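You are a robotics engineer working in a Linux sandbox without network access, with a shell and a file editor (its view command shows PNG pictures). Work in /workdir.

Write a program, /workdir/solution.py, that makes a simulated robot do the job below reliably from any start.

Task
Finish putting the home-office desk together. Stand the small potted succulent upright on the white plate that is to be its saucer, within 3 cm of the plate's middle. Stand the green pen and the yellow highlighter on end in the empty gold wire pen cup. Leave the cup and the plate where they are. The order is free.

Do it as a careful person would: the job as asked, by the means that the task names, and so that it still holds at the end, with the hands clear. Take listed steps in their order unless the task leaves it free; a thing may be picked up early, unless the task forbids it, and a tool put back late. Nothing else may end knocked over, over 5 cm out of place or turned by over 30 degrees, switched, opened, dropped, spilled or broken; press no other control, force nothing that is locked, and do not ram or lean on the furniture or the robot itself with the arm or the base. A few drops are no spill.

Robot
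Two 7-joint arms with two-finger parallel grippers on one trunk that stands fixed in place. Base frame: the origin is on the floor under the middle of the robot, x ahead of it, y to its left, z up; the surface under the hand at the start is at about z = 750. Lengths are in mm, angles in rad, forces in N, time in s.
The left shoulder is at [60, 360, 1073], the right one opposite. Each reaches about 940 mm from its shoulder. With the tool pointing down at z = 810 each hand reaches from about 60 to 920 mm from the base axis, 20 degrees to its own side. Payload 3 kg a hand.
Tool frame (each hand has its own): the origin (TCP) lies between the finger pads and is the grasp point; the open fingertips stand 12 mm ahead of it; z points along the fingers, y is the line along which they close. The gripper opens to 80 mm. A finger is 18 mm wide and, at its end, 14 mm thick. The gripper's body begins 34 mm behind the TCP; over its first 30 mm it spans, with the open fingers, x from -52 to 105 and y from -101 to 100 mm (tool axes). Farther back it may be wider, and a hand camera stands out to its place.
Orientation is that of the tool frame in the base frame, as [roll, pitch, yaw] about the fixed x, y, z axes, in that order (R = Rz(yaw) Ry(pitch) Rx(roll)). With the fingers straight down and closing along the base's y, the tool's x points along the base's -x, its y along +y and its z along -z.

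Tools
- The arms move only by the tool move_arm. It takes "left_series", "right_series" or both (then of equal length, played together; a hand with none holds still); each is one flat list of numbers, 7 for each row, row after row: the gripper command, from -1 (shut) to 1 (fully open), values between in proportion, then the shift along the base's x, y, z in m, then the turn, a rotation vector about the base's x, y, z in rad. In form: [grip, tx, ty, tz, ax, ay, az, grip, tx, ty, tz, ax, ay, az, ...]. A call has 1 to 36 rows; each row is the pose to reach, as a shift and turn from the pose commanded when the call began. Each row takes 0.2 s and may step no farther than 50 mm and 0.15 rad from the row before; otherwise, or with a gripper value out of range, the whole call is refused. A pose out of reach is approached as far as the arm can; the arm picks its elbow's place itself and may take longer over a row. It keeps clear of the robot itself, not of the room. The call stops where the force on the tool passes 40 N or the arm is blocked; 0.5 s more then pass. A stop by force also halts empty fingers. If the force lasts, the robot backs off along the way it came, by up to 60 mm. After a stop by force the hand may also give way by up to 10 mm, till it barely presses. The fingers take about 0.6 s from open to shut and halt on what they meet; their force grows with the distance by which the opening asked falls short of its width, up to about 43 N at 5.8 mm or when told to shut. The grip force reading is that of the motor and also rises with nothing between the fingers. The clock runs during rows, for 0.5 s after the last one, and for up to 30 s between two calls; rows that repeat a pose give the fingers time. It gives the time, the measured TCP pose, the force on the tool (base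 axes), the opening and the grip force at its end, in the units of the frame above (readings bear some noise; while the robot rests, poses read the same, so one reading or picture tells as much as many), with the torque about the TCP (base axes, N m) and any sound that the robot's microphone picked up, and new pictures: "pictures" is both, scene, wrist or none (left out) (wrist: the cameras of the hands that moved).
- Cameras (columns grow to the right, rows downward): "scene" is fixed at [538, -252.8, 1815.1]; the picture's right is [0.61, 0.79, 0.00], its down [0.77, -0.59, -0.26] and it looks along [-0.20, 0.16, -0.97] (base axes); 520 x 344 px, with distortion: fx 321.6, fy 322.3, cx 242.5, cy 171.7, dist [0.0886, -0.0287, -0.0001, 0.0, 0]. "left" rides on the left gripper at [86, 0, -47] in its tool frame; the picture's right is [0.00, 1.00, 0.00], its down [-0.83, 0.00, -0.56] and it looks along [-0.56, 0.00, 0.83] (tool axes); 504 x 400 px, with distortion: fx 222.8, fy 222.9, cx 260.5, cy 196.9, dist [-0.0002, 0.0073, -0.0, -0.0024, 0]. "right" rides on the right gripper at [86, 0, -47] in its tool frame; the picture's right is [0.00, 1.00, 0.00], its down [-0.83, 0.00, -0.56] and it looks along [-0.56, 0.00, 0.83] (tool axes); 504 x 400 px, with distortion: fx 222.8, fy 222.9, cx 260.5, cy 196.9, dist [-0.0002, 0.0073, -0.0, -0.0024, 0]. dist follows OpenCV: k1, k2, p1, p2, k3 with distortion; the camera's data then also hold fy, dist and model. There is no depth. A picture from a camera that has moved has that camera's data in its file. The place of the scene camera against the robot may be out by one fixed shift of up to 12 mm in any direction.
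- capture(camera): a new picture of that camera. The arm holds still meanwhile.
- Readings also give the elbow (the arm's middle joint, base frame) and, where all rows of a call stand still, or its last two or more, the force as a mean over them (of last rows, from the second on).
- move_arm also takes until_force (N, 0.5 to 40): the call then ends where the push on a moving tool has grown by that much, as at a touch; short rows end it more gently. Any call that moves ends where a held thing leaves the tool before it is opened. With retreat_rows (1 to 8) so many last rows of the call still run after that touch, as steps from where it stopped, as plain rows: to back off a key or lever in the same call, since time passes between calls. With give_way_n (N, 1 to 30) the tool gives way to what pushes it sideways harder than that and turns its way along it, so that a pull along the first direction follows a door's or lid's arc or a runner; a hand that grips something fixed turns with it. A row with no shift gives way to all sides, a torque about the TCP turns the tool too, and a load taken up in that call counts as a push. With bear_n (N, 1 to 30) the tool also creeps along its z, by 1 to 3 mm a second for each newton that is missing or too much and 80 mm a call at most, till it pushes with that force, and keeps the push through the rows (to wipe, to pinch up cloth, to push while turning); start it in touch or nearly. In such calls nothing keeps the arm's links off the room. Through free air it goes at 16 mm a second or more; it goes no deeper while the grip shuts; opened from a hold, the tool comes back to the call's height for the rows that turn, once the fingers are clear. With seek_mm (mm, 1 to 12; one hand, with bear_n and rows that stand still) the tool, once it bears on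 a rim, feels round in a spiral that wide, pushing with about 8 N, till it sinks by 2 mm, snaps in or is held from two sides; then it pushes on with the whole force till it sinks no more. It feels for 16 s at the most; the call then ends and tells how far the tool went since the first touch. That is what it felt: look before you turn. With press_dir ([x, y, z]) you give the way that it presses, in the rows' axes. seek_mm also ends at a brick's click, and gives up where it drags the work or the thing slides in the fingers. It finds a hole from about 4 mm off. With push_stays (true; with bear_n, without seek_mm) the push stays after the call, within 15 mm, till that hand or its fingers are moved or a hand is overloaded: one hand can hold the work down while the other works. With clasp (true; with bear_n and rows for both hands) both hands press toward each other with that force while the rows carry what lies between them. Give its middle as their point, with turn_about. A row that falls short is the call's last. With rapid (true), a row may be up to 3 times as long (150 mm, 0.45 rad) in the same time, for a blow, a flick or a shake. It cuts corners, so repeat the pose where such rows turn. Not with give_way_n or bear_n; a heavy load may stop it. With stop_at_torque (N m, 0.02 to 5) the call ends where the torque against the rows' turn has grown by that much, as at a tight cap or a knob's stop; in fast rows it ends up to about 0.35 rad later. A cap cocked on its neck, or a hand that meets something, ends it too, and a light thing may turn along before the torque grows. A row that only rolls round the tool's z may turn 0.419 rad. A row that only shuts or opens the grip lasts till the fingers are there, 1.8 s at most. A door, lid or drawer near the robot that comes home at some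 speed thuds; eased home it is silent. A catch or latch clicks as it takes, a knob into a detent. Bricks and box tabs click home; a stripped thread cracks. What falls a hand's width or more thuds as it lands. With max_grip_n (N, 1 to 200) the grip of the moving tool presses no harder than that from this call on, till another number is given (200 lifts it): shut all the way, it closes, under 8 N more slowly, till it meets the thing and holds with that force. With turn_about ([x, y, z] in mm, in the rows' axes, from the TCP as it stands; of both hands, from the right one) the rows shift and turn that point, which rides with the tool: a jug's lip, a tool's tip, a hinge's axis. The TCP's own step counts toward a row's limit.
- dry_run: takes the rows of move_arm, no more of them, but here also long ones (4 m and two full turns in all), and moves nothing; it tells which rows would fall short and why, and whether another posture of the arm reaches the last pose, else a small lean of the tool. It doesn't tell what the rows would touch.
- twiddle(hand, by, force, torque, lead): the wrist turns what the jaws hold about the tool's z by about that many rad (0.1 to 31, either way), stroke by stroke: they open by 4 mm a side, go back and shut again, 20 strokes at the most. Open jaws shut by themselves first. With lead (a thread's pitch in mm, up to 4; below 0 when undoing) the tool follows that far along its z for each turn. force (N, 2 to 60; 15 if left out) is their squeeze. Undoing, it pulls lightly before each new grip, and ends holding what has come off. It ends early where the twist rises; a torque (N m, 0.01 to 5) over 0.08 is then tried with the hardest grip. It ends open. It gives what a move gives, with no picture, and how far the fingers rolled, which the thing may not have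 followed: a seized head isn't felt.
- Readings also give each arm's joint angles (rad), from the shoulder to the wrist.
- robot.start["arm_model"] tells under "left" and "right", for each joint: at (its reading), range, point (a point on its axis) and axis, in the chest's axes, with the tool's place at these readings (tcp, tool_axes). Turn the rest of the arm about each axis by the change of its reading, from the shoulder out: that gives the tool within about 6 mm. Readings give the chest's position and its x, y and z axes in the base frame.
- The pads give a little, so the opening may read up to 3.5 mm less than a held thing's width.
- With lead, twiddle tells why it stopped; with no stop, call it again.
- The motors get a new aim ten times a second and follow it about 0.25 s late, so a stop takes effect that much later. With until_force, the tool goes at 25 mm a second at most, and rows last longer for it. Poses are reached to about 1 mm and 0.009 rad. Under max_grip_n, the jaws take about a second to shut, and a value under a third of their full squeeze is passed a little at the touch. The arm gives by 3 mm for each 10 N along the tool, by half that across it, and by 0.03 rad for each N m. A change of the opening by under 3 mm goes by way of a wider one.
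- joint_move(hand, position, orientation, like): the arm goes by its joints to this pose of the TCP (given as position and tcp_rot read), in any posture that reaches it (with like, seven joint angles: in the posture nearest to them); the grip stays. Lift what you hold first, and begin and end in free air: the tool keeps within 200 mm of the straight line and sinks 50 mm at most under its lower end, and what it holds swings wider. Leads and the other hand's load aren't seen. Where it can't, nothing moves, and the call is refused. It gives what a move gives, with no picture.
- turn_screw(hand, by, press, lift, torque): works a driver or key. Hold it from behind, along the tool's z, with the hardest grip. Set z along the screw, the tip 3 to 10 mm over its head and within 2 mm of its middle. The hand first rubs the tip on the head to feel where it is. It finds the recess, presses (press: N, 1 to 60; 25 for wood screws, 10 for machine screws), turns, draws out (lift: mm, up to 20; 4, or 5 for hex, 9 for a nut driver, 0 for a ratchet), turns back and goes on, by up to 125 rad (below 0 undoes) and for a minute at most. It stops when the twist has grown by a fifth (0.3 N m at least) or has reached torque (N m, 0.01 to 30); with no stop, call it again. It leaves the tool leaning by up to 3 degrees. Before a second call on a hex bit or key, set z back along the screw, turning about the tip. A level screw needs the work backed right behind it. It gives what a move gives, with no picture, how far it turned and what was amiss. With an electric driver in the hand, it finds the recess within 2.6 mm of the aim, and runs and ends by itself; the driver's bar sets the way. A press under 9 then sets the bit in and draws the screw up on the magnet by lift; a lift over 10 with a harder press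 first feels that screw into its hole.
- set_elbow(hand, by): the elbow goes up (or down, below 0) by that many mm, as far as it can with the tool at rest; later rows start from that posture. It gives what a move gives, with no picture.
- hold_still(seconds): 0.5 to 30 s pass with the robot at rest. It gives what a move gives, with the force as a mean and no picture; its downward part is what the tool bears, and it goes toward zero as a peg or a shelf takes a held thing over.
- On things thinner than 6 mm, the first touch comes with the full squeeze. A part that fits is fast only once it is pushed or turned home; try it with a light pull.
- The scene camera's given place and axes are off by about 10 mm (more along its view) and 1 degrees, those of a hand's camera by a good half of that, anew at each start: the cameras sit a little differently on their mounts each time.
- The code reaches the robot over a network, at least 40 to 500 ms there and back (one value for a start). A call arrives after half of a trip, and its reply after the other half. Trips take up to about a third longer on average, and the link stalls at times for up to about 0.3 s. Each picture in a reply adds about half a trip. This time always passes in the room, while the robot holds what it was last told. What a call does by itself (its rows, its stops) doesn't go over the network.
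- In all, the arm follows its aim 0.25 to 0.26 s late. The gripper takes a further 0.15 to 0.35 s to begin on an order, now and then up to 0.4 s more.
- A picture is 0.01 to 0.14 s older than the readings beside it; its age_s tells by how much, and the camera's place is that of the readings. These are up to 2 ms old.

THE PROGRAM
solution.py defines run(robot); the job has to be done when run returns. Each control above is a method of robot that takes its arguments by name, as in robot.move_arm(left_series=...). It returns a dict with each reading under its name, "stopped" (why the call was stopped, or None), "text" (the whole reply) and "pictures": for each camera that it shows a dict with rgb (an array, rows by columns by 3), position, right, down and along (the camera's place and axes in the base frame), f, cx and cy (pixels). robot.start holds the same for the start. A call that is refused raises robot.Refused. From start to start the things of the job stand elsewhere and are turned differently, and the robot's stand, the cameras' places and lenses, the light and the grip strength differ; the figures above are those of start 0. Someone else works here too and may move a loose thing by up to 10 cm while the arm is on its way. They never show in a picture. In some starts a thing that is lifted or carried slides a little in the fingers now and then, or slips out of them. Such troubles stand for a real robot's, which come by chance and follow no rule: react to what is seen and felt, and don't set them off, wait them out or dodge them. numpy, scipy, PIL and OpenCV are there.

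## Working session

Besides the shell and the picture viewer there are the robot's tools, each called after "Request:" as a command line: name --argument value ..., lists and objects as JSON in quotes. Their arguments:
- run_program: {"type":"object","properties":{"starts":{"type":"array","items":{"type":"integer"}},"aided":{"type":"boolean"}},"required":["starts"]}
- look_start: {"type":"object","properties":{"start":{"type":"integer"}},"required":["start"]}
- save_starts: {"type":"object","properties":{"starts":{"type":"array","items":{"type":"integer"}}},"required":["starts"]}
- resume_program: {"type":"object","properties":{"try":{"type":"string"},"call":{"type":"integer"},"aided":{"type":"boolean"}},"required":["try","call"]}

Start 0 reads:
time: 0.0
left_position: [615.3, 249.9, 1008.9]
left_tcp_rot: [3.141, 0.0, -3.142]
left_ft_force: [-0.7, 0.6, 0.3]
left_moment: [0.0, -0.02, -0.01]
left_width: 80.1
left_grip_force: 0.0
left_joint angles: [0.115, 0.12, 0.082, 2.086, -0.012, 0.937, 0.204]
left_elbow: [178.7, 338.2, 1377.9]
right_position: [577.5, -201.2, 1005.0]
right_tcp_rot: [-3.142, 0.0, 3.142]
right_ft_force: [0.9, 0.3, 0.4]
right_moment: [0.0, 0.0, 0.02]
right_width: 80.1
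right_grip_force: 0.0
right_joint angles: [0.208, 0.058, 0.091, 2.178, -0.007, 0.906, 0.302]
right_elbow: [156.6, -332.6, 1383.5]
chest position: [0.0, 0.2, 1073.1]
chest axes: [[1.0, -0.0002, 0.0], [0.0002, 1.0, 0.0], [0.0, 0.0, 1.0]]
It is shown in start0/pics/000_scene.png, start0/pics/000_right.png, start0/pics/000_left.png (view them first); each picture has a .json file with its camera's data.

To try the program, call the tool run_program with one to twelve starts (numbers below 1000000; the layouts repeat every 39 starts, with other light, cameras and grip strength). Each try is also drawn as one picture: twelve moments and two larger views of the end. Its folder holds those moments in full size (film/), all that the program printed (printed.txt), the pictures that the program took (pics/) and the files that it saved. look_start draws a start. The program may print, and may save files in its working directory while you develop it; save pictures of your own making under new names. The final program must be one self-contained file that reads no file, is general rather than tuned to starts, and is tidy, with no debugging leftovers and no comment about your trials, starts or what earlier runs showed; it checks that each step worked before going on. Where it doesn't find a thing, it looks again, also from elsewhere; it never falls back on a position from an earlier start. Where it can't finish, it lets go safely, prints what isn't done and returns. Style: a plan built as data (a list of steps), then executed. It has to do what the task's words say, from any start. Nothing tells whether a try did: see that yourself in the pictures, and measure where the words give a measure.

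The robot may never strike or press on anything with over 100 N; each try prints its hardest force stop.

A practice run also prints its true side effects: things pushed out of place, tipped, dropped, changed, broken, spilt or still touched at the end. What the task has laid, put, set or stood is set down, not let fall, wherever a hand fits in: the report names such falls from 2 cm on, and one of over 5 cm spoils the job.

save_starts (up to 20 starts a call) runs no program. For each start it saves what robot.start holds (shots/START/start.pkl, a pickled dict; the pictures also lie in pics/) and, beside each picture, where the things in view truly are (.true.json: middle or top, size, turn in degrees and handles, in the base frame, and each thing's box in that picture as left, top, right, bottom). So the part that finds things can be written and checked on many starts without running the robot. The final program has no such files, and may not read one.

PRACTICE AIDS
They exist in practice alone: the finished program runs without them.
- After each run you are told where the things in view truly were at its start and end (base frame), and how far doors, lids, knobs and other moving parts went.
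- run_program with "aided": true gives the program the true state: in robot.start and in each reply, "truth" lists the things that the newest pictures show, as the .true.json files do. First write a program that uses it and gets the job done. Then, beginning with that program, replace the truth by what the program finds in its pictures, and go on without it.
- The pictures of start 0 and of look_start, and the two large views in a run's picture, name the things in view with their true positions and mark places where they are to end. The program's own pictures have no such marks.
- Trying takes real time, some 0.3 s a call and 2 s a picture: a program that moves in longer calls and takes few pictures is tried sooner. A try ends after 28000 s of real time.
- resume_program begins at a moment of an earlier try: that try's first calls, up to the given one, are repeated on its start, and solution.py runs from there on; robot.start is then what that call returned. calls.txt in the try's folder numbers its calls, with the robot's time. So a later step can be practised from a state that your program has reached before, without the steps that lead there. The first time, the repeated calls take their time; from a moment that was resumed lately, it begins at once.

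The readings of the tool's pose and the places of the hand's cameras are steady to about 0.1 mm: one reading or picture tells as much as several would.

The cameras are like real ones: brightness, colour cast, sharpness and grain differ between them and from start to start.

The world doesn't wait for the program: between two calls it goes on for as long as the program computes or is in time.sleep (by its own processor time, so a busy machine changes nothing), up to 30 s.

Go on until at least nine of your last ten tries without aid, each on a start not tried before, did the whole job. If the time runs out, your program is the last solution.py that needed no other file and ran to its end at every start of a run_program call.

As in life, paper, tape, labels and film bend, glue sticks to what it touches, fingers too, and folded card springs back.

```bash
cd /workdir; ls -laR . | head -50; cat start0/pics/*.json; nproc; python -V; pip list 2>/dev/null
```

```text
.:
total 16
drwxr-xr-x  4 agent agent 4096 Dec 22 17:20 .
drwxr-xr-x 22 root  root  4096 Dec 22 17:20 ..
drwxr-xr-x  2 agent agent 4096 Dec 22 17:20 pics
drwxr-xr-x  3 agent agent 4096 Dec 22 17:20 start0

./pics:
total 8
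drwxr-xr-x 2 agent agent 4096 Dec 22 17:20 .
drwxr-xr-x 4 agent agent 4096 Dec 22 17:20 ..

./start0:
total 12
drwxr-xr-x 3 agent agent 4096 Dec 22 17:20 .
drwxr-xr-x 4 agent agent 4096 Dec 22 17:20 ..
drwxr-xr-x 2 agent agent 4096 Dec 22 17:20 pics

./start0/pics:
total 764
drwxr-xr-x 2 agent agent   4096 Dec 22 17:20 .
drwxr-xr-x 3 agent agent   4096 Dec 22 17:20 ..
-rw-r--r-- 1 agent agent    272 Jan  1  1970 000_left.json
-rw-r--r-- 1 agent agent 254058 Jan  1  1970 000_left.png
-rw-r--r-- 1 agent agent    269 Jan  1  1970 000_right.json
-rw-r--r-- 1 agent agent 237796 Jan  1  1970 000_right.png
-rw-r--r-- 1 agent agent    272 Jan  1  1970 000_scene.json
-rw-r--r-- 1 agent agent 260609 Jan  1  1970 000_scene.png
{"position": [529.2, 250.3, 1055.8], "right": [-0.0002, 1.0, -0.0003], "down": [0.8268, 0.0003, 0.5625], "along": [0.5625, -0.0001, -0.8268], "f": 222.8, "cx": 260.5, "cy": 196.9, "fy": 222.9, "dist": [-0.0002, 0.0073, -0.0, -0.0024, 0], "model": "radial", "age_s": 0.036}{"position": [492.4, -201.5, 1052.9], "right": [-0.0001, 1.0, -0.0], "down": [0.8267, 0.0001, 0.5626], "along": [0.5626, 0.0001, -0.8267], "f": 222.8, "cx": 260.5, "cy": 196.9, "fy": 222.9, "dist": [-0.0002, 0.0073, -0.0, -0.0024, 0], "model": "radial", "age_s": 0.035}{"position": [538.0, -252.8, 1815.1], "right": [0.6085, 0.7935, 0.0], "down": [0.7671, -0.5882, -0.2562], "along": [-0.2033, 0.1559, -0.9666], "f": 321.6, "cx": 242.5, "cy": 171.7, "fy": 322.3, "dist": [0.0886, -0.0287, -0.0001, 0.0, 0], "model": "radial", "age_s": 0.066}2
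Python 3.13.15
```

View /workdir/start0/pics/000_scene.png

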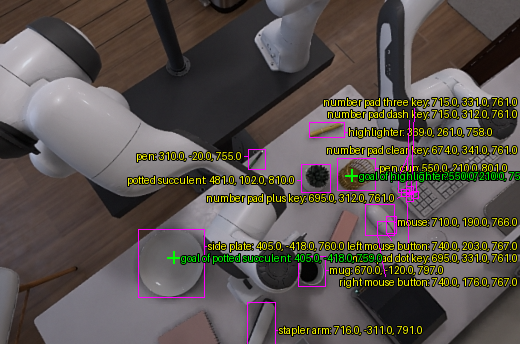

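View /workdir/start0/pics/000_right.png

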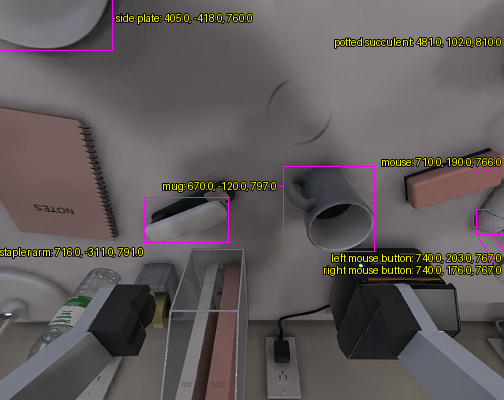

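View /workdir/start0/pics/000_left.png

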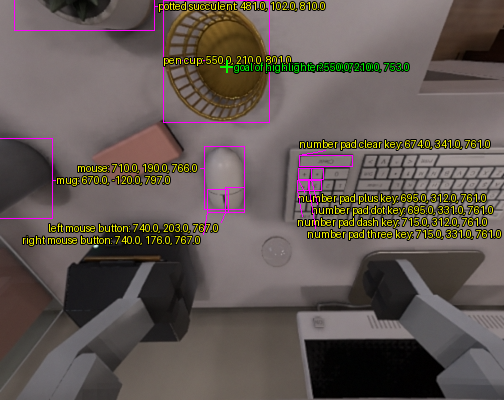

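Request:
save_starts --starts '[0,1,2,3,4,5,6,7,8,9,10,11,12,13,14,15,16,17,18,19]'

```text
shots/0: start.pkl, pics/000_scene.true.json, pics/000_right.true.json, pics/000_left.true.json
shots/1: start.pkl, pics/000_scene.true.json, pics/000_right.true.json, pics/000_left.true.json
shots/2: start.pkl, pics/000_scene.true.json, pics/000_right.true.json, pics/000_left.true.json
shots/3: start.pkl, pics/000_scene.true.json, pics/000_right.true.json, pics/000_left.true.json
shots/4: start.pkl, pics/000_scene.true.json, pics/000_right.true.json, pics/000_left.true.json
shots/5: start.pkl, pics/000_scene.true.json, pics/000_right.true.json, pics/000_left.true.json
shots/6: start.pkl, pics/000_scene.true.json, pics/000_right.true.json, pics/000_left.true.json
shots/7: start.pkl, pics/000_scene.true.json, pics/000_right.true.json, pics/000_left.true.json
shots/8: start.pkl, pics/000_scene.true.json, pics/000_right.true.json, pics/000_left.true.json
shots/9: start.pkl, pics/000_scene.true.json, pics/000_right.true.json, pics/000_left.true.json
shots/10: start.pkl, pics/000_scene.true.json, pics/000_right.true.json, pics/000_left.true.json
shots/11: start.pkl, pics/000_scene.true.json, pics/000_right.true.json, pics/000_left.true.json
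shots/12: start.pkl, pics/000_scene.true.json, pics/000_right.true.json, pics/000_left.true.json
shots/13: start.pkl, pics/000_scene.true.json, pics/000_right.true.json, pics/000_left.true.json
shots/14: start.pkl, pics/000_scene.true.json, pics/000_right.true.json, pics/000_left.true.json
shots/15: start.pkl, pics/000_scene.true.json, pics/000_right.true.json, pics/000_left.true.json
shots/16: start.pkl, pics/000_scene.true.json, pics/000_right.true.json, pics/000_left.true.json
shots/17: start.pkl, pics/000_scene.true.json, pics/000_right.true.json, pics/000_left.true.json
shots/18: start.pkl, pics/000_scene.true.json, pics/000_right.true.json, pics/000_left.true.json
shots/19: start.pkl, pics/000_scene.true.json, pics/000_right.true.json, pics/000_left.true.json
```

```bash
cd /workdir; ls -R shots | head -40; cat shots/0/pics/*scene.true.json; python -c "
import cv2,scipy,numpy,PIL;print(cv2.__version__,scipy.__version__,numpy.__version__)"; free -g
```

```text
shots:
0
1
10
11
12
13
14
15
16
17
18
19
2
3
4
5
6
7
8
9

shots/0:
pics
start.pkl

shots/0/pics:
000_left.json
000_left.png
000_left.true.json
000_right.json
000_right.png
000_right.true.json
000_scene.json
000_scene.png
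000_scene.true.json

shots/1:
pics
start.pkl
{"time_s": 0.0, "things": [{"name": "potted succulent", "centre": [481.0, 102.0, 810.0], "size": [80.0, 80.0, 120.0], "yaw": -175.0, "tilt": 0, "foot_top_z": [750.0, 870.0], "box": [301, 164, 330, 192]}, {"name": "side plate", "centre": [405.0, -418.0, 760.0], "size": [200.0, 197.0, 20.0], "yaw": 102.0, "tilt": 0, "foot_top_z": [750.0, 770.0], "box": [138, 229, 204, 297]}, {"name": "pen", "centre": [310.0, -20.0, 755.0], "size": [142.0, 12.0, 10.0], "yaw": 105.0, "tilt": 0, "foot_top_z": [750.0, 760.0], "box": [248, 149, 265, 169]}, {"name": "pen cup", "top": [550.0, 210.0, 753.0], "size": [52.0, 52.0], "yaw": -90.0}, {"name": "highlighter", "centre": [369.0, 261.0, 758.0], "size": [122.0, 17.0, 17.0], "yaw": -108.0, "tilt": 0, "foot_top_z": [750.0, 767.0], "box": [309, 122, 344, 137]}, {"name": "pen cup", "centre": [550.0, 210.0, 801.0], "size": [86.0, 86.0, 103.0], "yaw": -90.0, "tilt": 0, "foot_top_z": [750.0, 853.0], "box": [337, 158, 375, 190]}, {"name": "mug", "centre": [670.0, -120.0, 797.0], "size": [116.0, 78.0, 95.0], "yaw": -120.0, "tilt": 0, "foot_top_z": [750.0, 845.0], "handles": [[643.0, -167.0, 805.0]], "box": [298, 256, 325, 286]}, {"name": "mouse", "centre": [710.0, 190.0, 766.0], "size": [59.0, 112.0, 33.0], "yaw": -90.0, "tilt": 0, "foot_top_z": [750.0, 783.0], "box": [365, 204, 394, 235]}, {"name": "number pad plus key", "centre": [695.0, 312.0, 761.0], "handles": [[695.0, 312.0, 762.0]], "moves": "slides", "axis": [0.0, 0.0, -1.0], "now": -0.0, "shut_open": [0.0, 2.0], "box": [401, 189, 409, 196]}, {"name": "number pad clear key", "centre": [674.0, 341.0, 761.0], "handles": [[674.0, 341.0, 762.0]], "moves": "slides", "axis": [0.0, 0.0, -1.0], "now": -0.0, "shut_open": [0.0, 2.0], "box": [398, 178, 416, 192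]}, {"name": "number pad dot key", "centre": [695.0, 331.0, 761.0], "handles": [[695.0, 331.0, 762.0]], "moves": "slides", "axis": [0.0, 0.0, -1.0], "now": -0.0, "shut_open": [0.0, 2.0], "box": [406, 186, 413, 193]}, {"name": "number pad dash key", "centre": [715.0, 312.0, 761.0], "handles": [[715.0, 312.0, 762.0]], "moves": "slides", "axis": [0.0, 0.0, -1.0], "now": -0.0, "shut_open": [0.0, 2.0], "box": [406, 194, 413, 201]}, {"name": "left mouse button", "centre": [740.0, 203.0, 767.0], "handles": [[737.0, 210.0, 772.0]], "moves": "slides", "axis": [0.0, 0.0, -1.0], "now": -0.0, "shut_open": [0.0, 1.0], "box": [386, 216, 396, 233]}, {"name": "stapler arm", "centre": [716.0, -311.0, 791.0], "handles": [[696.0, -275.0, 806.0]], "moves": "turns", "axis": [-0.88, -0.47, 0.0], "pivot": [743.0, -362.0, 774.0], "now": -0.0, "shut_open": [0.0, 9.0], "box": [247, 302, 275, 354]}, {"name": "number pad three key", "centre": [715.0, 331.0, 761.0], "handles": [[715.0, 331.0, 762.0]], "moves": "slides", "axis": [0.0, 0.0, -1.0], "now": -0.0, "shut_open": [0.0, 2.0], "box": [411, 191, 418, 198]}, {"name": "right mouse button", "centre": [740.0, 176.0, 767.0], "handles": [[736.0, 170.0, 772.0]], "moves": "slides", "axis": [0.0, 0.0, -1.0], "now": -0.0, "shut_open": [0.0, 1.0], "box": [377, 221, 394, 235]}]}4.12.0 1.16.1 2.3.5
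               total        used        free      shared  buff/cache   available
Mem:               3           0           3           0           0           3
Swap:              0           0           0
```

Request:
save_starts --starts '[20,21,22,23,24,25]'

```text
shots/20: start.pkl, pics/000_scene.true.json, pics/000_right.true.json, pics/000_left.true.json
shots/21: start.pkl, pics/000_scene.true.json, pics/000_right.true.json, pics/000_left.true.json
shots/22: start.pkl, pics/000_scene.true.json, pics/000_right.true.json, pics/000_left.true.json
shots/23: start.pkl, pics/000_scene.true.json, pics/000_right.true.json, pics/000_left.true.json
shots/24: start.pkl, pics/000_scene.true.json, pics/000_right.true.json, pics/000_left.true.json
shots/25: start.pkl, pics/000_scene.true.json, pics/000_right.true.json, pics/000_left.true.json
```

```bash
cd /workdir; cat > sum.py <<'E'
import json,glob,pickle,sys,os
import numpy as np
for s in sorted(int(x) for x in os.listdir('shots')):
    th={}
    for c in ['scene','left','right']:
        for t in json.load(open(f'shots/{s}/pics/000_{c}.true.json'))['things']:
            if 'centre' in t and 'size' in t: th.setdefault(t['name'],t)
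    st=pickle.load(open(f'shots/{s}/start.pkl','rb'))
    print(s, st['left_position'],st['right_position'], np.round(st['pictures']['scene']['position']))
    for n,t in th.items(): print('    ',n,t['centre'],t['size'],t['yaw'])
print({k:v for k,v in st.items() if k!='pictures'})
print({k:v for k,v in st['pictures']['left'].items() if k!='rgb'})
E
python sum.py
python - <<'E'
from PIL import Image
for k in range(2):
    im=Image.new('RGB',(520*3,344*4))
    for i in range(12):
        im.paste(Image.open(f'/workdir/shots/{k*12+i}/pics/000_scene.png'),(520*(i%3),344*(i//3))) if k*12+i<20 else 0
    im.save(f'/tmp/m{k}.png')
E
```

```text
0 [615.3, 249.9, 1008.9] [577.5, -201.2, 1005.0] [ 538. -253. 1815.]
     potted succulent [481.0, 102.0, 810.0] [80.0, 80.0, 120.0] -175.0
     side plate [405.0, -418.0, 760.0] [200.0, 197.0, 20.0] 102.0
     pen [310.0, -20.0, 755.0] [142.0, 12.0, 10.0] 105.0
     highlighter [369.0, 261.0, 758.0] [122.0, 17.0, 17.0] -108.0
     pen cup [550.0, 210.0, 801.0] [86.0, 86.0, 103.0] -90.0
     mug [670.0, -120.0, 797.0] [116.0, 78.0, 95.0] -120.0
     mouse [710.0, 190.0, 766.0] [59.0, 112.0, 33.0] -90.0
1 [521.8, 269.2, 1082.8] [605.6, -229.7, 1080.0] [  44. -114. 1760.]
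     potted succulent [505.0, -43.0, 810.0] [80.0, 80.0, 120.0] 78.0
     side plate [412.0, -367.0, 760.0] [200.0, 197.0, 20.0] -66.0
     pen [441.0, 30.0, 755.0] [142.0, 12.0, 10.0] -4.0
     highlighter [558.0, 278.0, 758.0] [122.0, 17.0, 17.0] 52.0
     mug [670.0, -220.0, 797.0] [116.0, 78.0, 95.0] -120.0
     pen cup [550.0, 110.0, 801.0] [86.0, 86.0, 103.0] -90.0
2 [452.1, 321.8, 1016.4] [583.9, -134.5, 1058.2] [  46.   57. 1689.]
     potted succulent [493.0, -9.0, 810.0] [80.0, 80.0, 120.0] 168.0
     side plate [361.0, -175.0, 760.0] [200.0, 197.0, 20.0] -179.0
     pen [350.0, 30.0, 755.0] [142.0, 12.0, 10.0] 101.0
     highlighter [445.0, 334.0, 758.0] [122.0, 17.0, 17.0] -98.0
     pen cup [500.0, 210.0, 801.0] [86.0, 86.0, 103.0] -90.0
     mug [620.0, -120.0, 797.0] [116.0, 78.0, 95.0] -120.0
3 [490.6, 327.2, 1041.6] [605.1, -155.4, 1031.3] [ 600. -208. 2137.]
     potted succulent [530.0, 19.0, 810.0] [80.0, 80.0, 120.0] -90.0
     side plate [441.0, -280.0, 760.0] [200.0, 197.0, 20.0] -13.0
     pen [451.0, 39.0, 755.0] [142.0, 12.0, 10.0] 96.0
     highlighter [423.0, 369.0, 758.0] [122.0, 17.0, 17.0] 47.0
     mug [720.0, -120.0, 797.0] [116.0, 78.0, 95.0] -120.0
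     pen cup [600.0, 210.0, 801.0] [86.0, 86.0, 103.0] -90.0
     stapler [765.0, -310.0, 766.0] [150.0, 38.0, 32.0] -62.0
     whiteboard eraser [710.0, 75.0, 764.0] [112.0, 50.0, 28.0] -66.0
4 [596.3, 311.9, 1021.0] [500.9, -167.7, 1057.6] [ 226.   85. 1764.]
     potted succulent [529.0, -27.0, 810.0] [80.0, 80.0, 120.0] -58.0
     side plate [382.0, -259.0, 760.0] [200.0, 197.0, 20.0] -58.0
     pen [424.0, 11.0, 755.0] [142.0, 12.0, 10.0] -108.0
     highlighter [440.0, 259.0, 758.0] [122.0, 17.0, 17.0] -108.0
     pen cup [550.0, 160.0, 801.0] [86.0, 86.0, 103.0] -90.0
5 [594.5, 256.9, 1049.9] [506.2, -295.7, 995.6] [ 572. -532. 2097.]
     potted succulent [571.0, -40.0, 810.0] [80.0, 80.0, 120.0] -80.0
     side plate [476.0, -375.0, 760.0] [200.0, 197.0, 20.0] -106.0
     pen [413.0, -86.0, 755.0] [142.0, 12.0, 10.0] 162.0
     highlighter [530.0, 317.0, 758.0] [122.0, 17.0, 17.0] 177.0
     pen cup [600.0, 110.0, 801.0] [86.0, 86.0, 103.0] -90.0
     mug [720.0, -220.0, 797.0] [116.0, 78.0, 95.0] -120.0
6 [587.1, 201.3, 1070.5] [583.0, -212.7, 1082.6] [ 702. -196. 1747.]
     potted succulent [481.0, -96.0, 810.0] [80.0, 80.0, 120.0] -16.0
     side plate [474.0, -370.0, 760.0] [200.0, 197.0, 20.0] 93.0
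     pen [493.0, 52.0, 755.0] [142.0, 12.0, 10.0] -140.0
     highlighter [492.0, 243.0, 758.0] [122.0, 17.0, 17.0] -48.0
     pen cup [600.0, 160.0, 801.0] [86.0, 86.0, 103.0] -90.0
     mug [720.0, -170.0, 797.0] [116.0, 78.0, 95.0] -120.0
     mouse [760.0, 140.0, 766.0] [59.0, 112.0, 33.0] -90.0
7 [407.3, 51.8, 1049.9] [456.8, -338.8, 1090.6] [ 748. -241. 1749.]
     potted succulent [503.0, -175.0, 810.0] [80.0, 80.0, 120.0] -133.0
     side plate [457.0, -495.0, 760.0] [200.0, 197.0, 20.0] 158.0
     pen [391.0, -22.0, 755.0] [142.0, 12.0, 10.0] -57.0
     highlighter [512.0, 46.0, 758.0] [122.0, 17.0, 17.0] -78.0
     pen cup [600.0, 110.0, 801.0] [86.0, 86.0, 103.0] -90.0
     mug [720.0, -220.0, 797.0] [116.0, 78.0, 95.0] -120.0
     whiteboard eraser [710.0, -25.0, 764.0] [112.0, 50.0, 28.0] -66.0
     mouse [760.0, 90.0, 766.0] [59.0, 112.0, 33.0] -90.0
8 [627.8, 190.4, 1059.0] [508.1, -236.9, 1017.6] [  20.    2. 1723.]
     potted succulent [434.0, -160.0, 810.0] [80.0, 80.0, 120.0] 104.0
     side plate [381.0, -384.0, 760.0] [200.0, 197.0, 20.0] -173.0
     pen [340.0, 3.0, 755.0] [142.0, 12.0, 10.0] 53.0
     highlighter [453.0, 266.0, 758.0] [122.0, 17.0, 17.0] -12.0
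     mug [620.0, -170.0, 797.0] [116.0, 78.0, 95.0] -120.0
     mouse [660.0, 140.0, 766.0] [59.0, 112.0, 33.0] -90.0
     pen cup [500.0, 160.0, 801.0] [86.0, 86.0, 103.0] -90.0
9 [547.3, 214.1, 1024.8] [459.6, -287.8, 1032.4] [ 537. -319. 1820.]
     potted succulent [521.0, -121.0, 810.0] [80.0, 80.0, 120.0] -110.0
     side plate [437.0, -431.0, 760.0] [200.0, 197.0, 20.0] -42.0
     pen [464.0, 22.0, 755.0] [142.0, 12.0, 10.0] 173.0
     highlighter [369.0, 221.0, 758.0] [122.0, 17.0, 17.0] 49.0
     pen cup [600.0, 160.0, 801.0] [86.0, 86.0, 103.0] -90.0
     mouse [760.0, 140.0, 766.0] [59.0, 112.0, 33.0] -90.0
10 [571.4, 254.5, 1095.4] [578.6, -219.8, 1073.1] [ 180.   47. 1824.]
     potted succulent [371.0, 37.0, 810.0] [80.0, 80.0, 120.0] 2.0
     side plate [400.0, -319.0, 760.0] [200.0, 197.0, 20.0] 118.0
     pen [333.0, -80.0, 755.0] [142.0, 12.0, 10.0] 34.0
     highlighter [330.0, 327.0, 758.0] [122.0, 17.0, 17.0] -29.0
     mug [670.0, -170.0, 797.0] [116.0, 78.0, 95.0] -120.0
     pen cup [550.0, 160.0, 801.0] [86.0, 86.0, 103.0] -90.0
11 [602.7, 220.1, 1022.0] [624.6, -206.4, 1058.4] [  45.  -40. 1794.]
     potted succulent [358.0, -114.0, 810.0] [80.0, 80.0, 120.0] -88.0
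     side plate [374.0, -402.0, 760.0] [200.0, 197.0, 20.0] -171.0
     pen [385.0, 19.0, 755.0] [142.0, 12.0, 10.0] 114.0
     highlighter [514.0, 365.0, 758.0] [122.0, 17.0, 17.0] -159.0
     pen cup [550.0, 160.0, 801.0] [86.0, 86.0, 103.0] -90.0
     mug [670.0, -170.0, 797.0] [116.0, 78.0, 95.0] -120.0
     mouse [710.0, 140.0, 766.0] [59.0, 112.0, 33.0] -90.0
12 [521.5, 328.1, 1058.2] [540.6, -185.7, 1029.1] [ 105.  -66. 1816.]
     potted succulent [533.0, 37.0, 810.0] [80.0, 80.0, 120.0] -104.0
     side plate [391.0, -289.0, 760.0] [200.0, 197.0, 20.0] 37.0
     pen [400.0, -8.0, 755.0] [142.0, 12.0, 10.0] 86.0
     highlighter [494.0, 416.0, 758.0] [122.0, 17.0, 17.0] 142.0
     mug [670.0, -120.0, 797.0] [116.0, 78.0, 95.0] -120.0
     pen cup [550.0, 210.0, 801.0] [86.0, 86.0, 103.0] -90.0
13 [518.8, 197.6, 1034.0] [499.7, -219.2, 1083.6] [ 741.  -25. 2137.]
     potted succulent [408.0, -122.0, 810.0] [80.0, 80.0, 120.0] -64.0
     side plate [418.0, -428.0, 760.0] [200.0, 197.0, 20.0] -15.0
     pen [339.0, 23.0, 755.0] [142.0, 12.0, 10.0] 73.0
     highlighter [541.0, 265.0, 758.0] [122.0, 17.0, 17.0] 142.0
     pen cup [550.0, 110.0, 801.0] [86.0, 86.0, 103.0] -90.0
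     mug [670.0, -220.0, 797.0] [116.0, 78.0, 95.0] -120.0
14 [561.9, 187.1, 997.7] [637.9, -260.1, 1009.5] [ 119.   -4. 1788.]
     potted succulent [523.0, 1.0, 810.0] [80.0, 80.0, 120.0] 142.0
     side plate [427.0, -321.0, 760.0] [200.0, 197.0, 20.0] -165.0
     pen [346.0, -77.0, 755.0] [142.0, 12.0, 10.0] 6.0
     highlighter [313.0, 275.0, 758.0] [122.0, 17.0, 17.0] 71.0
     pen cup [550.0, 160.0, 801.0] [86.0, 86.0, 103.0] -90.0
     mug [670.0, -170.0, 797.0] [116.0, 78.0, 95.0] -120.0
     mouse [710.0, 140.0, 766.0] [59.0, 112.0, 33.0] -90.0
     stapler [715.0, -360.0, 766.0] [150.0, 38.0, 32.0] -62.0
15 [566.3, 154.6, 1046.3] [484.3, -246.2, 1092.8] [ -43. -103. 1804.]
     potted succulent [486.0, -100.0, 810.0] [80.0, 80.0, 120.0] -88.0
     side plate [346.0, -436.0, 760.0] [200.0, 197.0, 20.0] -104.0
     pen [316.0, -95.0, 755.0] [142.0, 12.0, 10.0] -63.0
     highlighter [531.0, 296.0, 758.0] [122.0, 17.0, 17.0] 111.0
     pen cup [500.0, 110.0, 801.0] [86.0, 86.0, 103.0] -90.0
     mouse [660.0, 90.0, 766.0] [59.0, 112.0, 33.0] -90.0
16 [533.8, 222.9, 1038.6] [563.7, -228.8, 1021.0] [ 258. -284. 1828.]
     potted succulent [645.0, -13.0, 810.0] [80.0, 80.0, 120.0] -65.0
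     side plate [498.0, -388.0, 760.0] [200.0, 197.0, 20.0] -57.0
     pen [460.0, 48.0, 755.0] [142.0, 12.0, 10.0] -113.0
     highlighter [484.0, 347.0, 758.0] [122.0, 17.0, 17.0] -46.0
     pen cup [650.0, 160.0, 801.0] [86.0, 86.0, 103.0] -90.0
     mug [770.0, -170.0, 797.0] [116.0, 78.0, 95.0] -120.0
     mouse [810.0, 140.0, 766.0] [59.0, 112.0, 33.0] -90.0
     stapler [815.0, -360.0, 766.0] [150.0, 38.0, 32.0] -62.0
17 [473.4, 246.8, 1073.9] [509.1, -265.9, 1065.8] [ -90.  114. 2051.]
     potted succulent [518.0, -23.0, 810.0] [80.0, 80.0, 120.0] 144.0
     side plate [383.0, -389.0, 760.0] [200.0, 197.0, 20.0] -85.0
     pen [360.0, -4.0, 755.0] [142.0, 12.0, 10.0] 97.0
     highlighter [447.0, 227.0, 758.0] [122.0, 17.0, 17.0] -126.0
     pen cup [550.0, 160.0, 801.0] [86.0, 86.0, 103.0] -90.0
     mug [670.0, -170.0, 797.0] [116.0, 78.0, 95.0] -120.0
     stapler [715.0, -360.0, 766.0] [150.0, 38.0, 32.0] -62.0
18 [554.7, 203.5, 1036.9] [493.4, -272.2, 1069.0] [ 203. -138. 1795.]
     potted succulent [450.0, -128.0, 810.0] [80.0, 80.0, 120.0] -130.0
     side plate [440.0, -386.0, 760.0] [200.0, 197.0, 20.0] 89.0
     pen [421.0, -17.0, 755.0] [142.0, 12.0, 10.0] 152.0
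     highlighter [331.0, 219.0, 758.0] [122.0, 17.0, 17.0] -4.0
     pen cup [550.0, 160.0, 801.0] [86.0, 86.0, 103.0] -90.0
     mouse [710.0, 140.0, 766.0] [59.0, 112.0, 33.0] -90.0
19 [520.3, 207.2, 1057.8] [521.0, -234.1, 1085.2] [ 313. -390. 1858.]
     potted succulent [440.0, -260.0, 810.0] [80.0, 80.0, 120.0] 130.0
     side plate [351.0, -472.0, 760.0] [200.0, 197.0, 20.0] 47.0
     highlighter [423.0, 316.0, 758.0] [122.0, 17.0, 17.0] 9.0
     pen cup [500.0, 160.0, 801.0] [86.0, 86.0, 103.0] -90.0
     mug [620.0, -170.0, 797.0] [116.0, 78.0, 95.0] -120.0
     mouse [660.0, 140.0, 766.0] [59.0, 112.0, 33.0] -90.0
20 [498.0, 199.8, 1092.9] [570.5, -188.2, 1049.5] [  95. -308. 2188.]
     potted succulent [328.0, -74.0, 810.0] [80.0, 80.0, 120.0] 43.0
     side plate [418.0, -388.0, 760.0] [200.0, 197.0, 20.0] 76.0
     pen [414.0, 29.0, 755.0] [142.0, 12.0, 10.0] -97.0
     highlighter [457.0, 346.0, 758.0] [122.0, 17.0, 17.0] -93.0
     mug [670.0, -170.0, 797.0] [116.0, 78.0, 95.0] -120.0
     pen cup [550.0, 160.0, 801.0] [86.0, 86.0, 103.0] -90.0
     whiteboard eraser [660.0, 25.0, 764.0] [112.0, 50.0, 28.0] -66.0
     stapler [715.0, -360.0, 766.0] [150.0, 38.0, 32.0] -62.0
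     mouse [710.0, 140.0, 766.0] [59.0, 112.0, 33.0] -90.0
21 [497.2, 210.4, 1047.8] [542.4, -208.8, 1049.2] [ 792. -128. 2097.]
     potted succulent [513.0, -150.0, 810.0] [80.0, 80.0, 120.0] -165.0
     side plate [474.0, -362.0, 760.0] [200.0, 197.0, 20.0] -93.0
     pen [458.0, 32.0, 755.0] [142.0, 12.0, 10.0] -27.0
     highlighter [568.0, 266.0, 758.0] [122.0, 17.0, 17.0] -138.0
     pen cup [600.0, 160.0, 801.0] [86.0, 86.0, 103.0] -90.0
     mug [720.0, -170.0, 797.0] [116.0, 78.0, 95.0] -120.0
     mouse [760.0, 140.0, 766.0] [59.0, 112.0, 33.0] -90.0
22 [523.0, 294.6, 1007.5] [583.9, -248.5, 1003.0] [ 713.   15. 1752.]
     potted succulent [440.0, -35.0, 810.0] [80.0, 80.0, 120.0] 26.0
     side plate [436.0, -356.0, 760.0] [200.0, 197.0, 20.0] 43.0
     pen [416.0, 54.0, 755.0] [142.0, 12.0, 10.0] 12.0
     highlighter [551.0, 240.0, 758.0] [122.0, 17.0, 17.0] -13.0
     mug [720.0, -170.0, 797.0] [116.0, 78.0, 95.0] -120.0
     pen cup [600.0, 160.0, 801.0] [86.0, 86.0, 103.0] -90.0
     stapler [765.0, -360.0, 766.0] [150.0, 38.0, 32.0] -62.0
23 [581.8, 344.6, 1000.6] [639.8, -188.8, 1057.3] [ 613. -101. 1766.]
     potted succulent [453.0, 20.0, 810.0] [80.0, 80.0, 120.0] 93.0
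     side plate [359.0, -300.0, 760.0] [200.0, 197.0, 20.0] 29.0
     pen [364.0, -1.0, 755.0] [142.0, 12.0, 10.0] -72.0
     highlighter [395.0, 247.0, 758.0] [122.0, 17.0, 17.0] -126.0
24 [515.6, 256.4, 1091.6] [547.0, -230.7, 1017.7] [ 266. -134. 1835.]
     potted succulent [359.0, -114.0, 810.0] [80.0, 80.0, 120.0] -45.0
     side plate [441.0, -322.0, 760.0] [200.0, 197.0, 20.0] -18.0
     pen [420.0, 36.0, 755.0] [142.0, 12.0, 10.0] -63.0
     highlighter [563.0, 295.0, 758.0] [122.0, 17.0, 17.0] -96.0
     mug [670.0, -170.0, 797.0] [116.0, 78.0, 95.0] -120.0
     pen cup [550.0, 160.0, 801.0] [86.0, 86.0, 103.0] -90.0
     stapler [715.0, -360.0, 766.0] [150.0, 38.0, 32.0] -62.0
     whiteboard eraser [660.0, 25.0, 764.0] [112.0, 50.0, 28.0] -66.0
25 [528.0, 306.3, 1019.3] [567.5, -256.0, 1087.7] [ 506. -230. 1836.]
     potted succulent [370.0, 106.0, 810.0] [80.0, 80.0, 120.0] 70.0
     side plate [396.0, -410.0, 760.0] [200.0, 197.0, 20.0] -145.0
     pen [394.0, 4.0, 755.0] [142.0, 12.0, 10.0] 27.0
     highlighter [325.0, 252.0, 758.0] [122.0, 17.0, 17.0] 93.0
     pen cup [550.0, 160.0, 801.0] [86.0, 86.0, 103.0] -90.0
{'stopped': None, 'text': 'time: 0.0\nleft_position: [528.0, 306.3, 1019.3]\nleft_tcp_rot: [3.141, 0.0, -3.142]\nleft_ft_force: [0.2, -0.1, -0.2]\nleft_moment: [0.0, -0.01, -0.02]\nleft_width: 79.9\nleft_grip_force: 0.0\nleft_joint angles: [0.03, -0.164, 0.082, 2.398, 0.017, 0.906, 0.101]\nleft_elbow: [88.8, 352.0, 1399.5]\nright_position: [567.5, -256.0, 1087.7]\nright_tcp_rot: [-3.141, 0.0, -3.141]\nright_ft_force: [0.0, -0.3, 0.2]\nright_moment: [0.0, 0.01, -0.01]\nright_width: 80.2\nright_grip_force: 0.0\nright_joint angles: [0.103, -0.101, 0.096, 2.142, 0.01, 1.1, 0.194]\nright_elbow: [109.5, -349.8, 1393.5]\nchest position: [-0.1, 0.0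, 1073.1]\nchest axes: [[1.0, -0.0002, 0.0], [0.0002, 1.0, 0.0], [0.0, 0.0, 1.0]]', 'time': 0.0, 'left_position': [528.0, 306.3, 1019.3], 'left_tcp_rot': [3.141, 0.0, -3.142], 'left_ft_force': [0.2, -0.1, -0.2], 'left_moment': [0.0, -0.01, -0.02], 'left_width': 79.9, 'left_grip_force': 0.0, 'left_joint angles': [0.03, -0.164, 0.082, 2.398, 0.017, 0.906, 0.101], 'left_elbow': [88.8, 352.0, 1399.5], 'right_position': [567.5, -256.0, 1087.7], 'right_tcp_rot': [-3.141, 0.0, -3.141], 'right_ft_force': [0.0, -0.3, 0.2], 'right_moment': [0.0, 0.01, -0.01], 'right_width': 80.2, 'right_grip_force': 0.0, 'right_joint angles': [0.103, -0.101, 0.096, 2.142, 0.01, 1.1, 0.194], 'right_elbow': [109.5, -349.8, 1393.5], 'chest position': [-0.1, 0.0, 1073.1], 'chest axes': [[1.0, -0.0002, 0.0], [0.0002, 1.0, 0.0], [0.0, 0.0, 1.0]], 'arm_model': {'left': {'at': [0.03037, -0.16371, 0.08273, 2.39861, 0.0171, 0.90617, 0.10105], 'range': [[-2.86234, 2.86234], [-1.72788, 1.72788], [-2.86234, 2.86234], [0.10472, 3.03687], [-2.86234, 2.86234], [-0.57596, 3.12414], [-3.64774, 2.07694]], 'point': [[60.0, 360.0, 0.0], [60.0, 360.0, 0.0], [8.5, 361.6, 311.8], [89.4, 352.3, 325.2], [440.6, 315.2, 153.3], [440.6, 315.2, 153.3], [528.1, 306.3, 46.3]], 'axis': [[0.0, 0.0, -1.0], [0.0303, 0.9995, 0.0], [0.1629, -0.0049, -0.9866], [0.1116, 0.9937, 0.0135], [-0.7831, 0.0796, 0.6167], [0.1011, 0.9949, 0.0], [-0.0001, 0.0001, 1.0]], 'slides': [False, False, False, False, False, False, False], 'tcp': [528.2, 306.3, -53.7], 'tool_axes': [[-1.0, 0.0001, -0.0001], [0.0001, 1.0, -0.0001], [0.0001, -0.0001, -1.0]]}, 'right': {'at': [0.10332, -0.10053, 0.09617, 2.14204, 0.01082, 1.09973, 0.19443], 'range': [[-2.86234, 2.86234], [-1.72788, 1.72788], [-2.86234, 2.86234], [0.10472, 3.03687], [-2.86234, 2.86234], [-0.57596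, 3.12414], [-3.64774, 2.07694]], 'point': [[60.0, -360.0, 0.0], [60.0, -360.0, 0.0], [28.5, -363.3, 314.4], [108.9, -347.0, 322.6], [481.2, -272.8, 221.8], [481.2, -272.8, 221.8], [567.6, -255.9, 114.8]], 'axis': [[0.0, 0.0, 1.0], [-0.1032, 0.9947, 0.0], [-0.0998, -0.0104, 0.995], [-0.1977, 0.9802, -0.0096], [0.8743, 0.1719, -0.4539], [-0.1929, 0.9812, 0.0], [-0.0001, 0.0, -1.0]], 'slides': [False, False, False, False, False, False, False], 'tcp': [567.6, -255.9, 14.8], 'tool_axes': [[-1.0, 0.0003, 0.0001], [0.0003, 1.0, 0.0], [-0.0001, 0.0, -1.0]]}}}
{'position': array([ 441.8,  306. , 1066.7]), 'right': array([-1.e-03,  1.e+00,  2.e-04]), 'down': array([8.258e-01, 7.000e-04, 5.640e-01]), 'along': array([ 5.640e-01,  8.000e-04, -8.258e-01]), 'f': 222.8, 'cx': 260.5, 'cy': 196.9, 'fy': 222.9, 'dist': array([-0.0002,  0.0073, -0.    , -0.0024,  0.    ]), 'model': 'radial', 'age_s': 0.023}
```

View /tmp/m0.png

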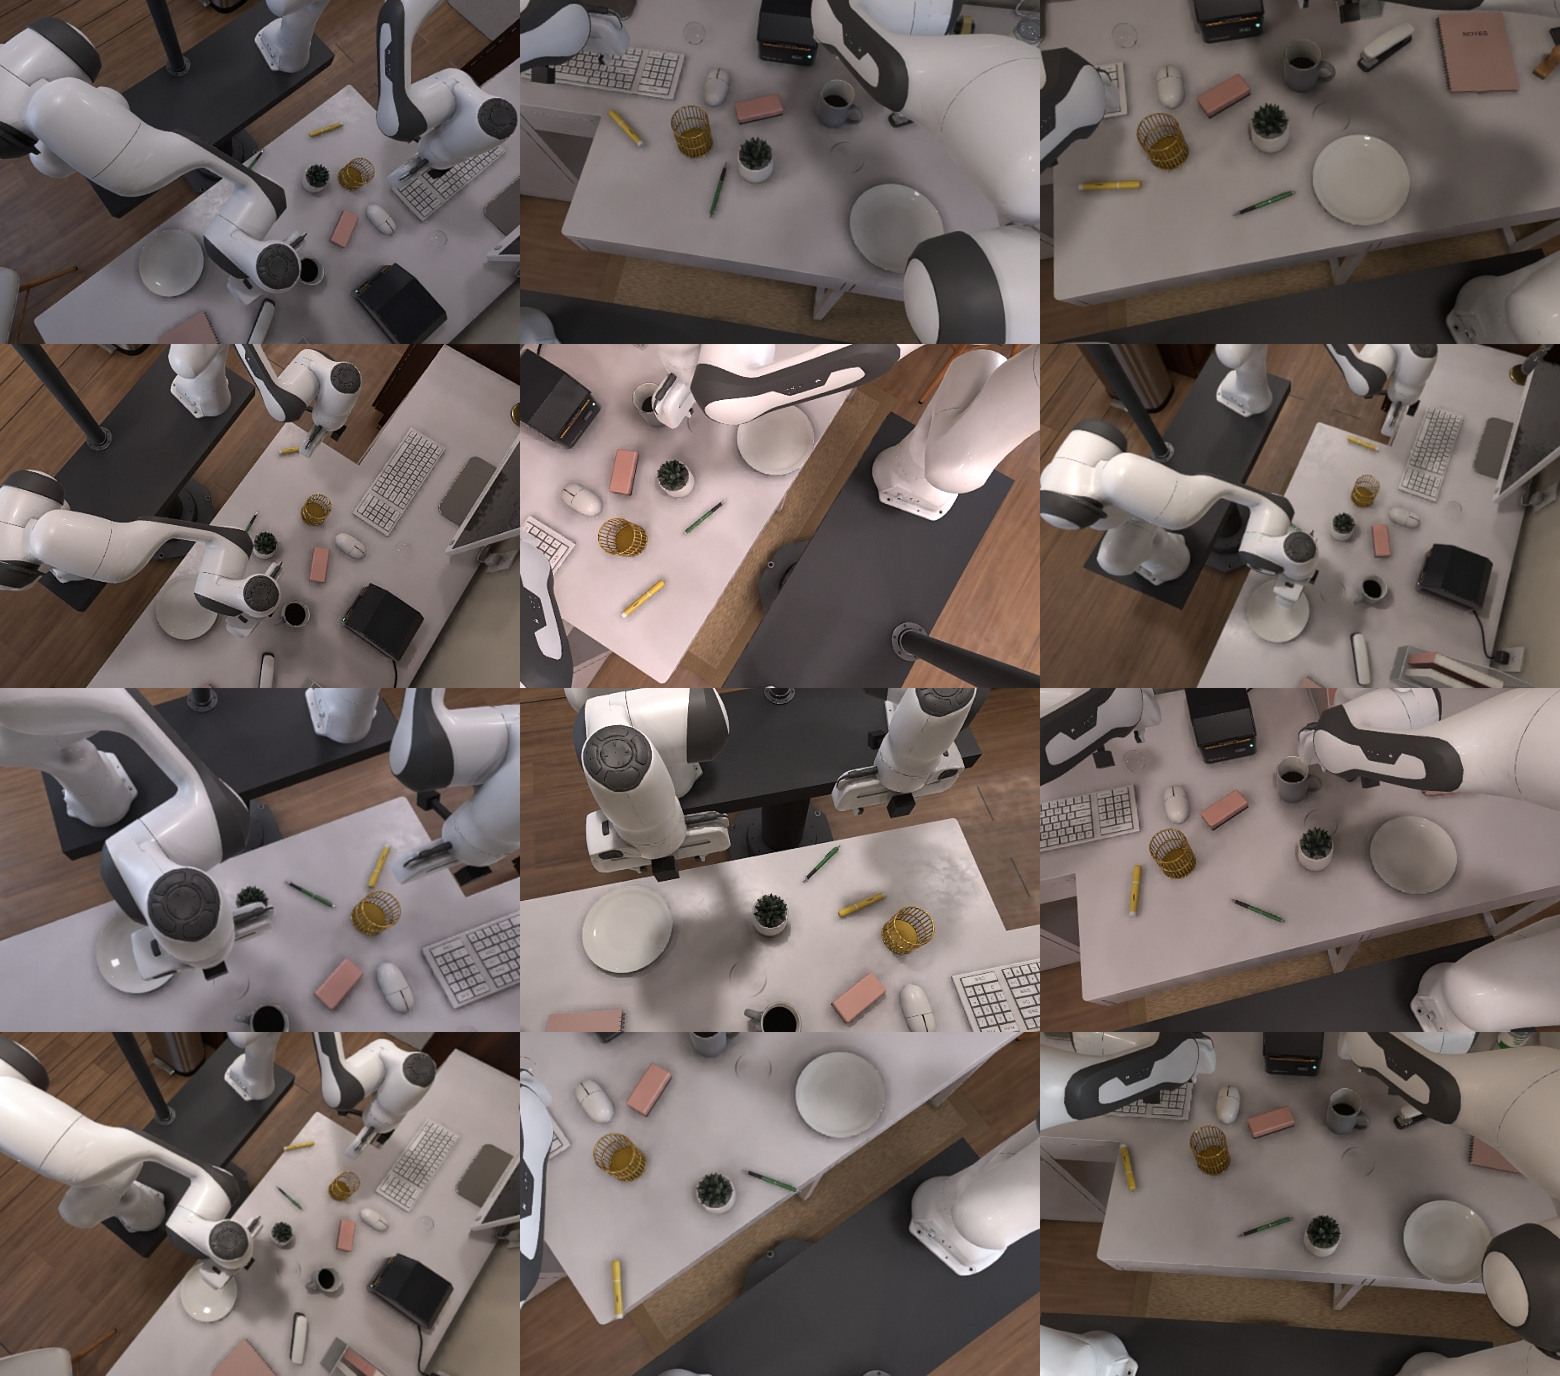

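```bash
cd /workdir; cat > lib0.py <<'E'
import numpy as np, pickle
from scipy.spatial.transform import Rotation as Rot
def pose(r,h):
    return np.array(r[h+'_position'],float), Rot.from_euler('xyz',r[h+'_tcp_rot']).as_matrix()
def tool(heading, tilt):
    """camera side toward heading when tilt=0; tilt>0 swings fingers toward heading"""
    d=np.array([np.cos(heading),np.sin(heading),0]); up=np.array([0,0,1.])
    z=d*np.sin(tilt)-up*np.cos(tilt); x=d*np.cos(tilt)+up*np.sin(tilt)
    return np.column_stack([x,np.cross(z,x),z])
class B:
    def __init__(s,robot): s.robot=robot; s.r=robot.start; s.log=[]
    def rows(s,h,p,R,g,step=40,turn=0.13):
        p0,R0=pose(s.r,h); rv=Rot.from_matrix(R@R0.T).as_rotvec(); dp=np.array(p)-p0
        n=int(max(1,np.ceil(np.linalg.norm(dp)/step),np.ceil(np.linalg.norm(rv)/turn)))
        return [float(v) for i in range(1,n+1) for v in [g,*(dp*i/n/1000),*(rv*i/n)]]
    def go(s,h,p,R,g=1,step=40,turn=0.13,**k):
        s.r=s.robot.move_arm(**{h+'_series':s.rows(h,p,R,g,step,turn)},**k)
        q,Q=pose(s.r,h)
        print(h,'go',np.round(p),'err',np.round(q-p,1),round(Rot.from_matrix(Q@R.T).magnitude(),3),s.r['stopped'],np.round(s.r[h+'_joint angles'],2),s.r[h+'_ft_force'],s.r[h+'_width'])
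        s.log.append(s.r)
        return s.r
    def save(s): pickle.dump(s.log,open('log.pkl','wb'))
E
cat lib0.py > solution.py; cat >> solution.py <<'E'
def run(robot):
    b=B(robot)
    T={t['name']:t for t in robot.start['truth'] if 'centre' in t}
    print(robot.start.keys())
    s=np.array(T['potted succulent']['centre']); c=np.array(T['pen cup']['centre'])
    D=tool(np.pi,0)
    b.go('left',[450,450,1050],D,pictures='both')
    b.go('right',[s[0]+60,s[1],950],D,pictures='both')
    b.go('right',[s[0]+20,s[1],900],D,pictures='both')
    b.go('right',[s[0]+20,s[1],1000],D,pictures='none')
    b.go('right',[s[0]-100,s[1],950],tool(np.pi,-0.5),pictures='both')
    b.go('right',[s[0]-130,s[1],880],tool(np.pi,-0.6),pictures='both')
    b.go('right',[s[0]-100,s[1]-150,1000],D,pictures='both')
    print(robot.dry_run(right_series=[1,0,0,0,0,0,1.5, 1,0,0,0,0,0,3.0]))
    print(robot.dry_run(right_series=[1,0,0,0,0,0,-1.5, 1,0,0,0,0,0,-3.0]))
    r=robot.capture(camera='right'); print({k:v for k,v in r.items() if k!='pictures'})
    b.save()
E
```

```text
(no output)
```

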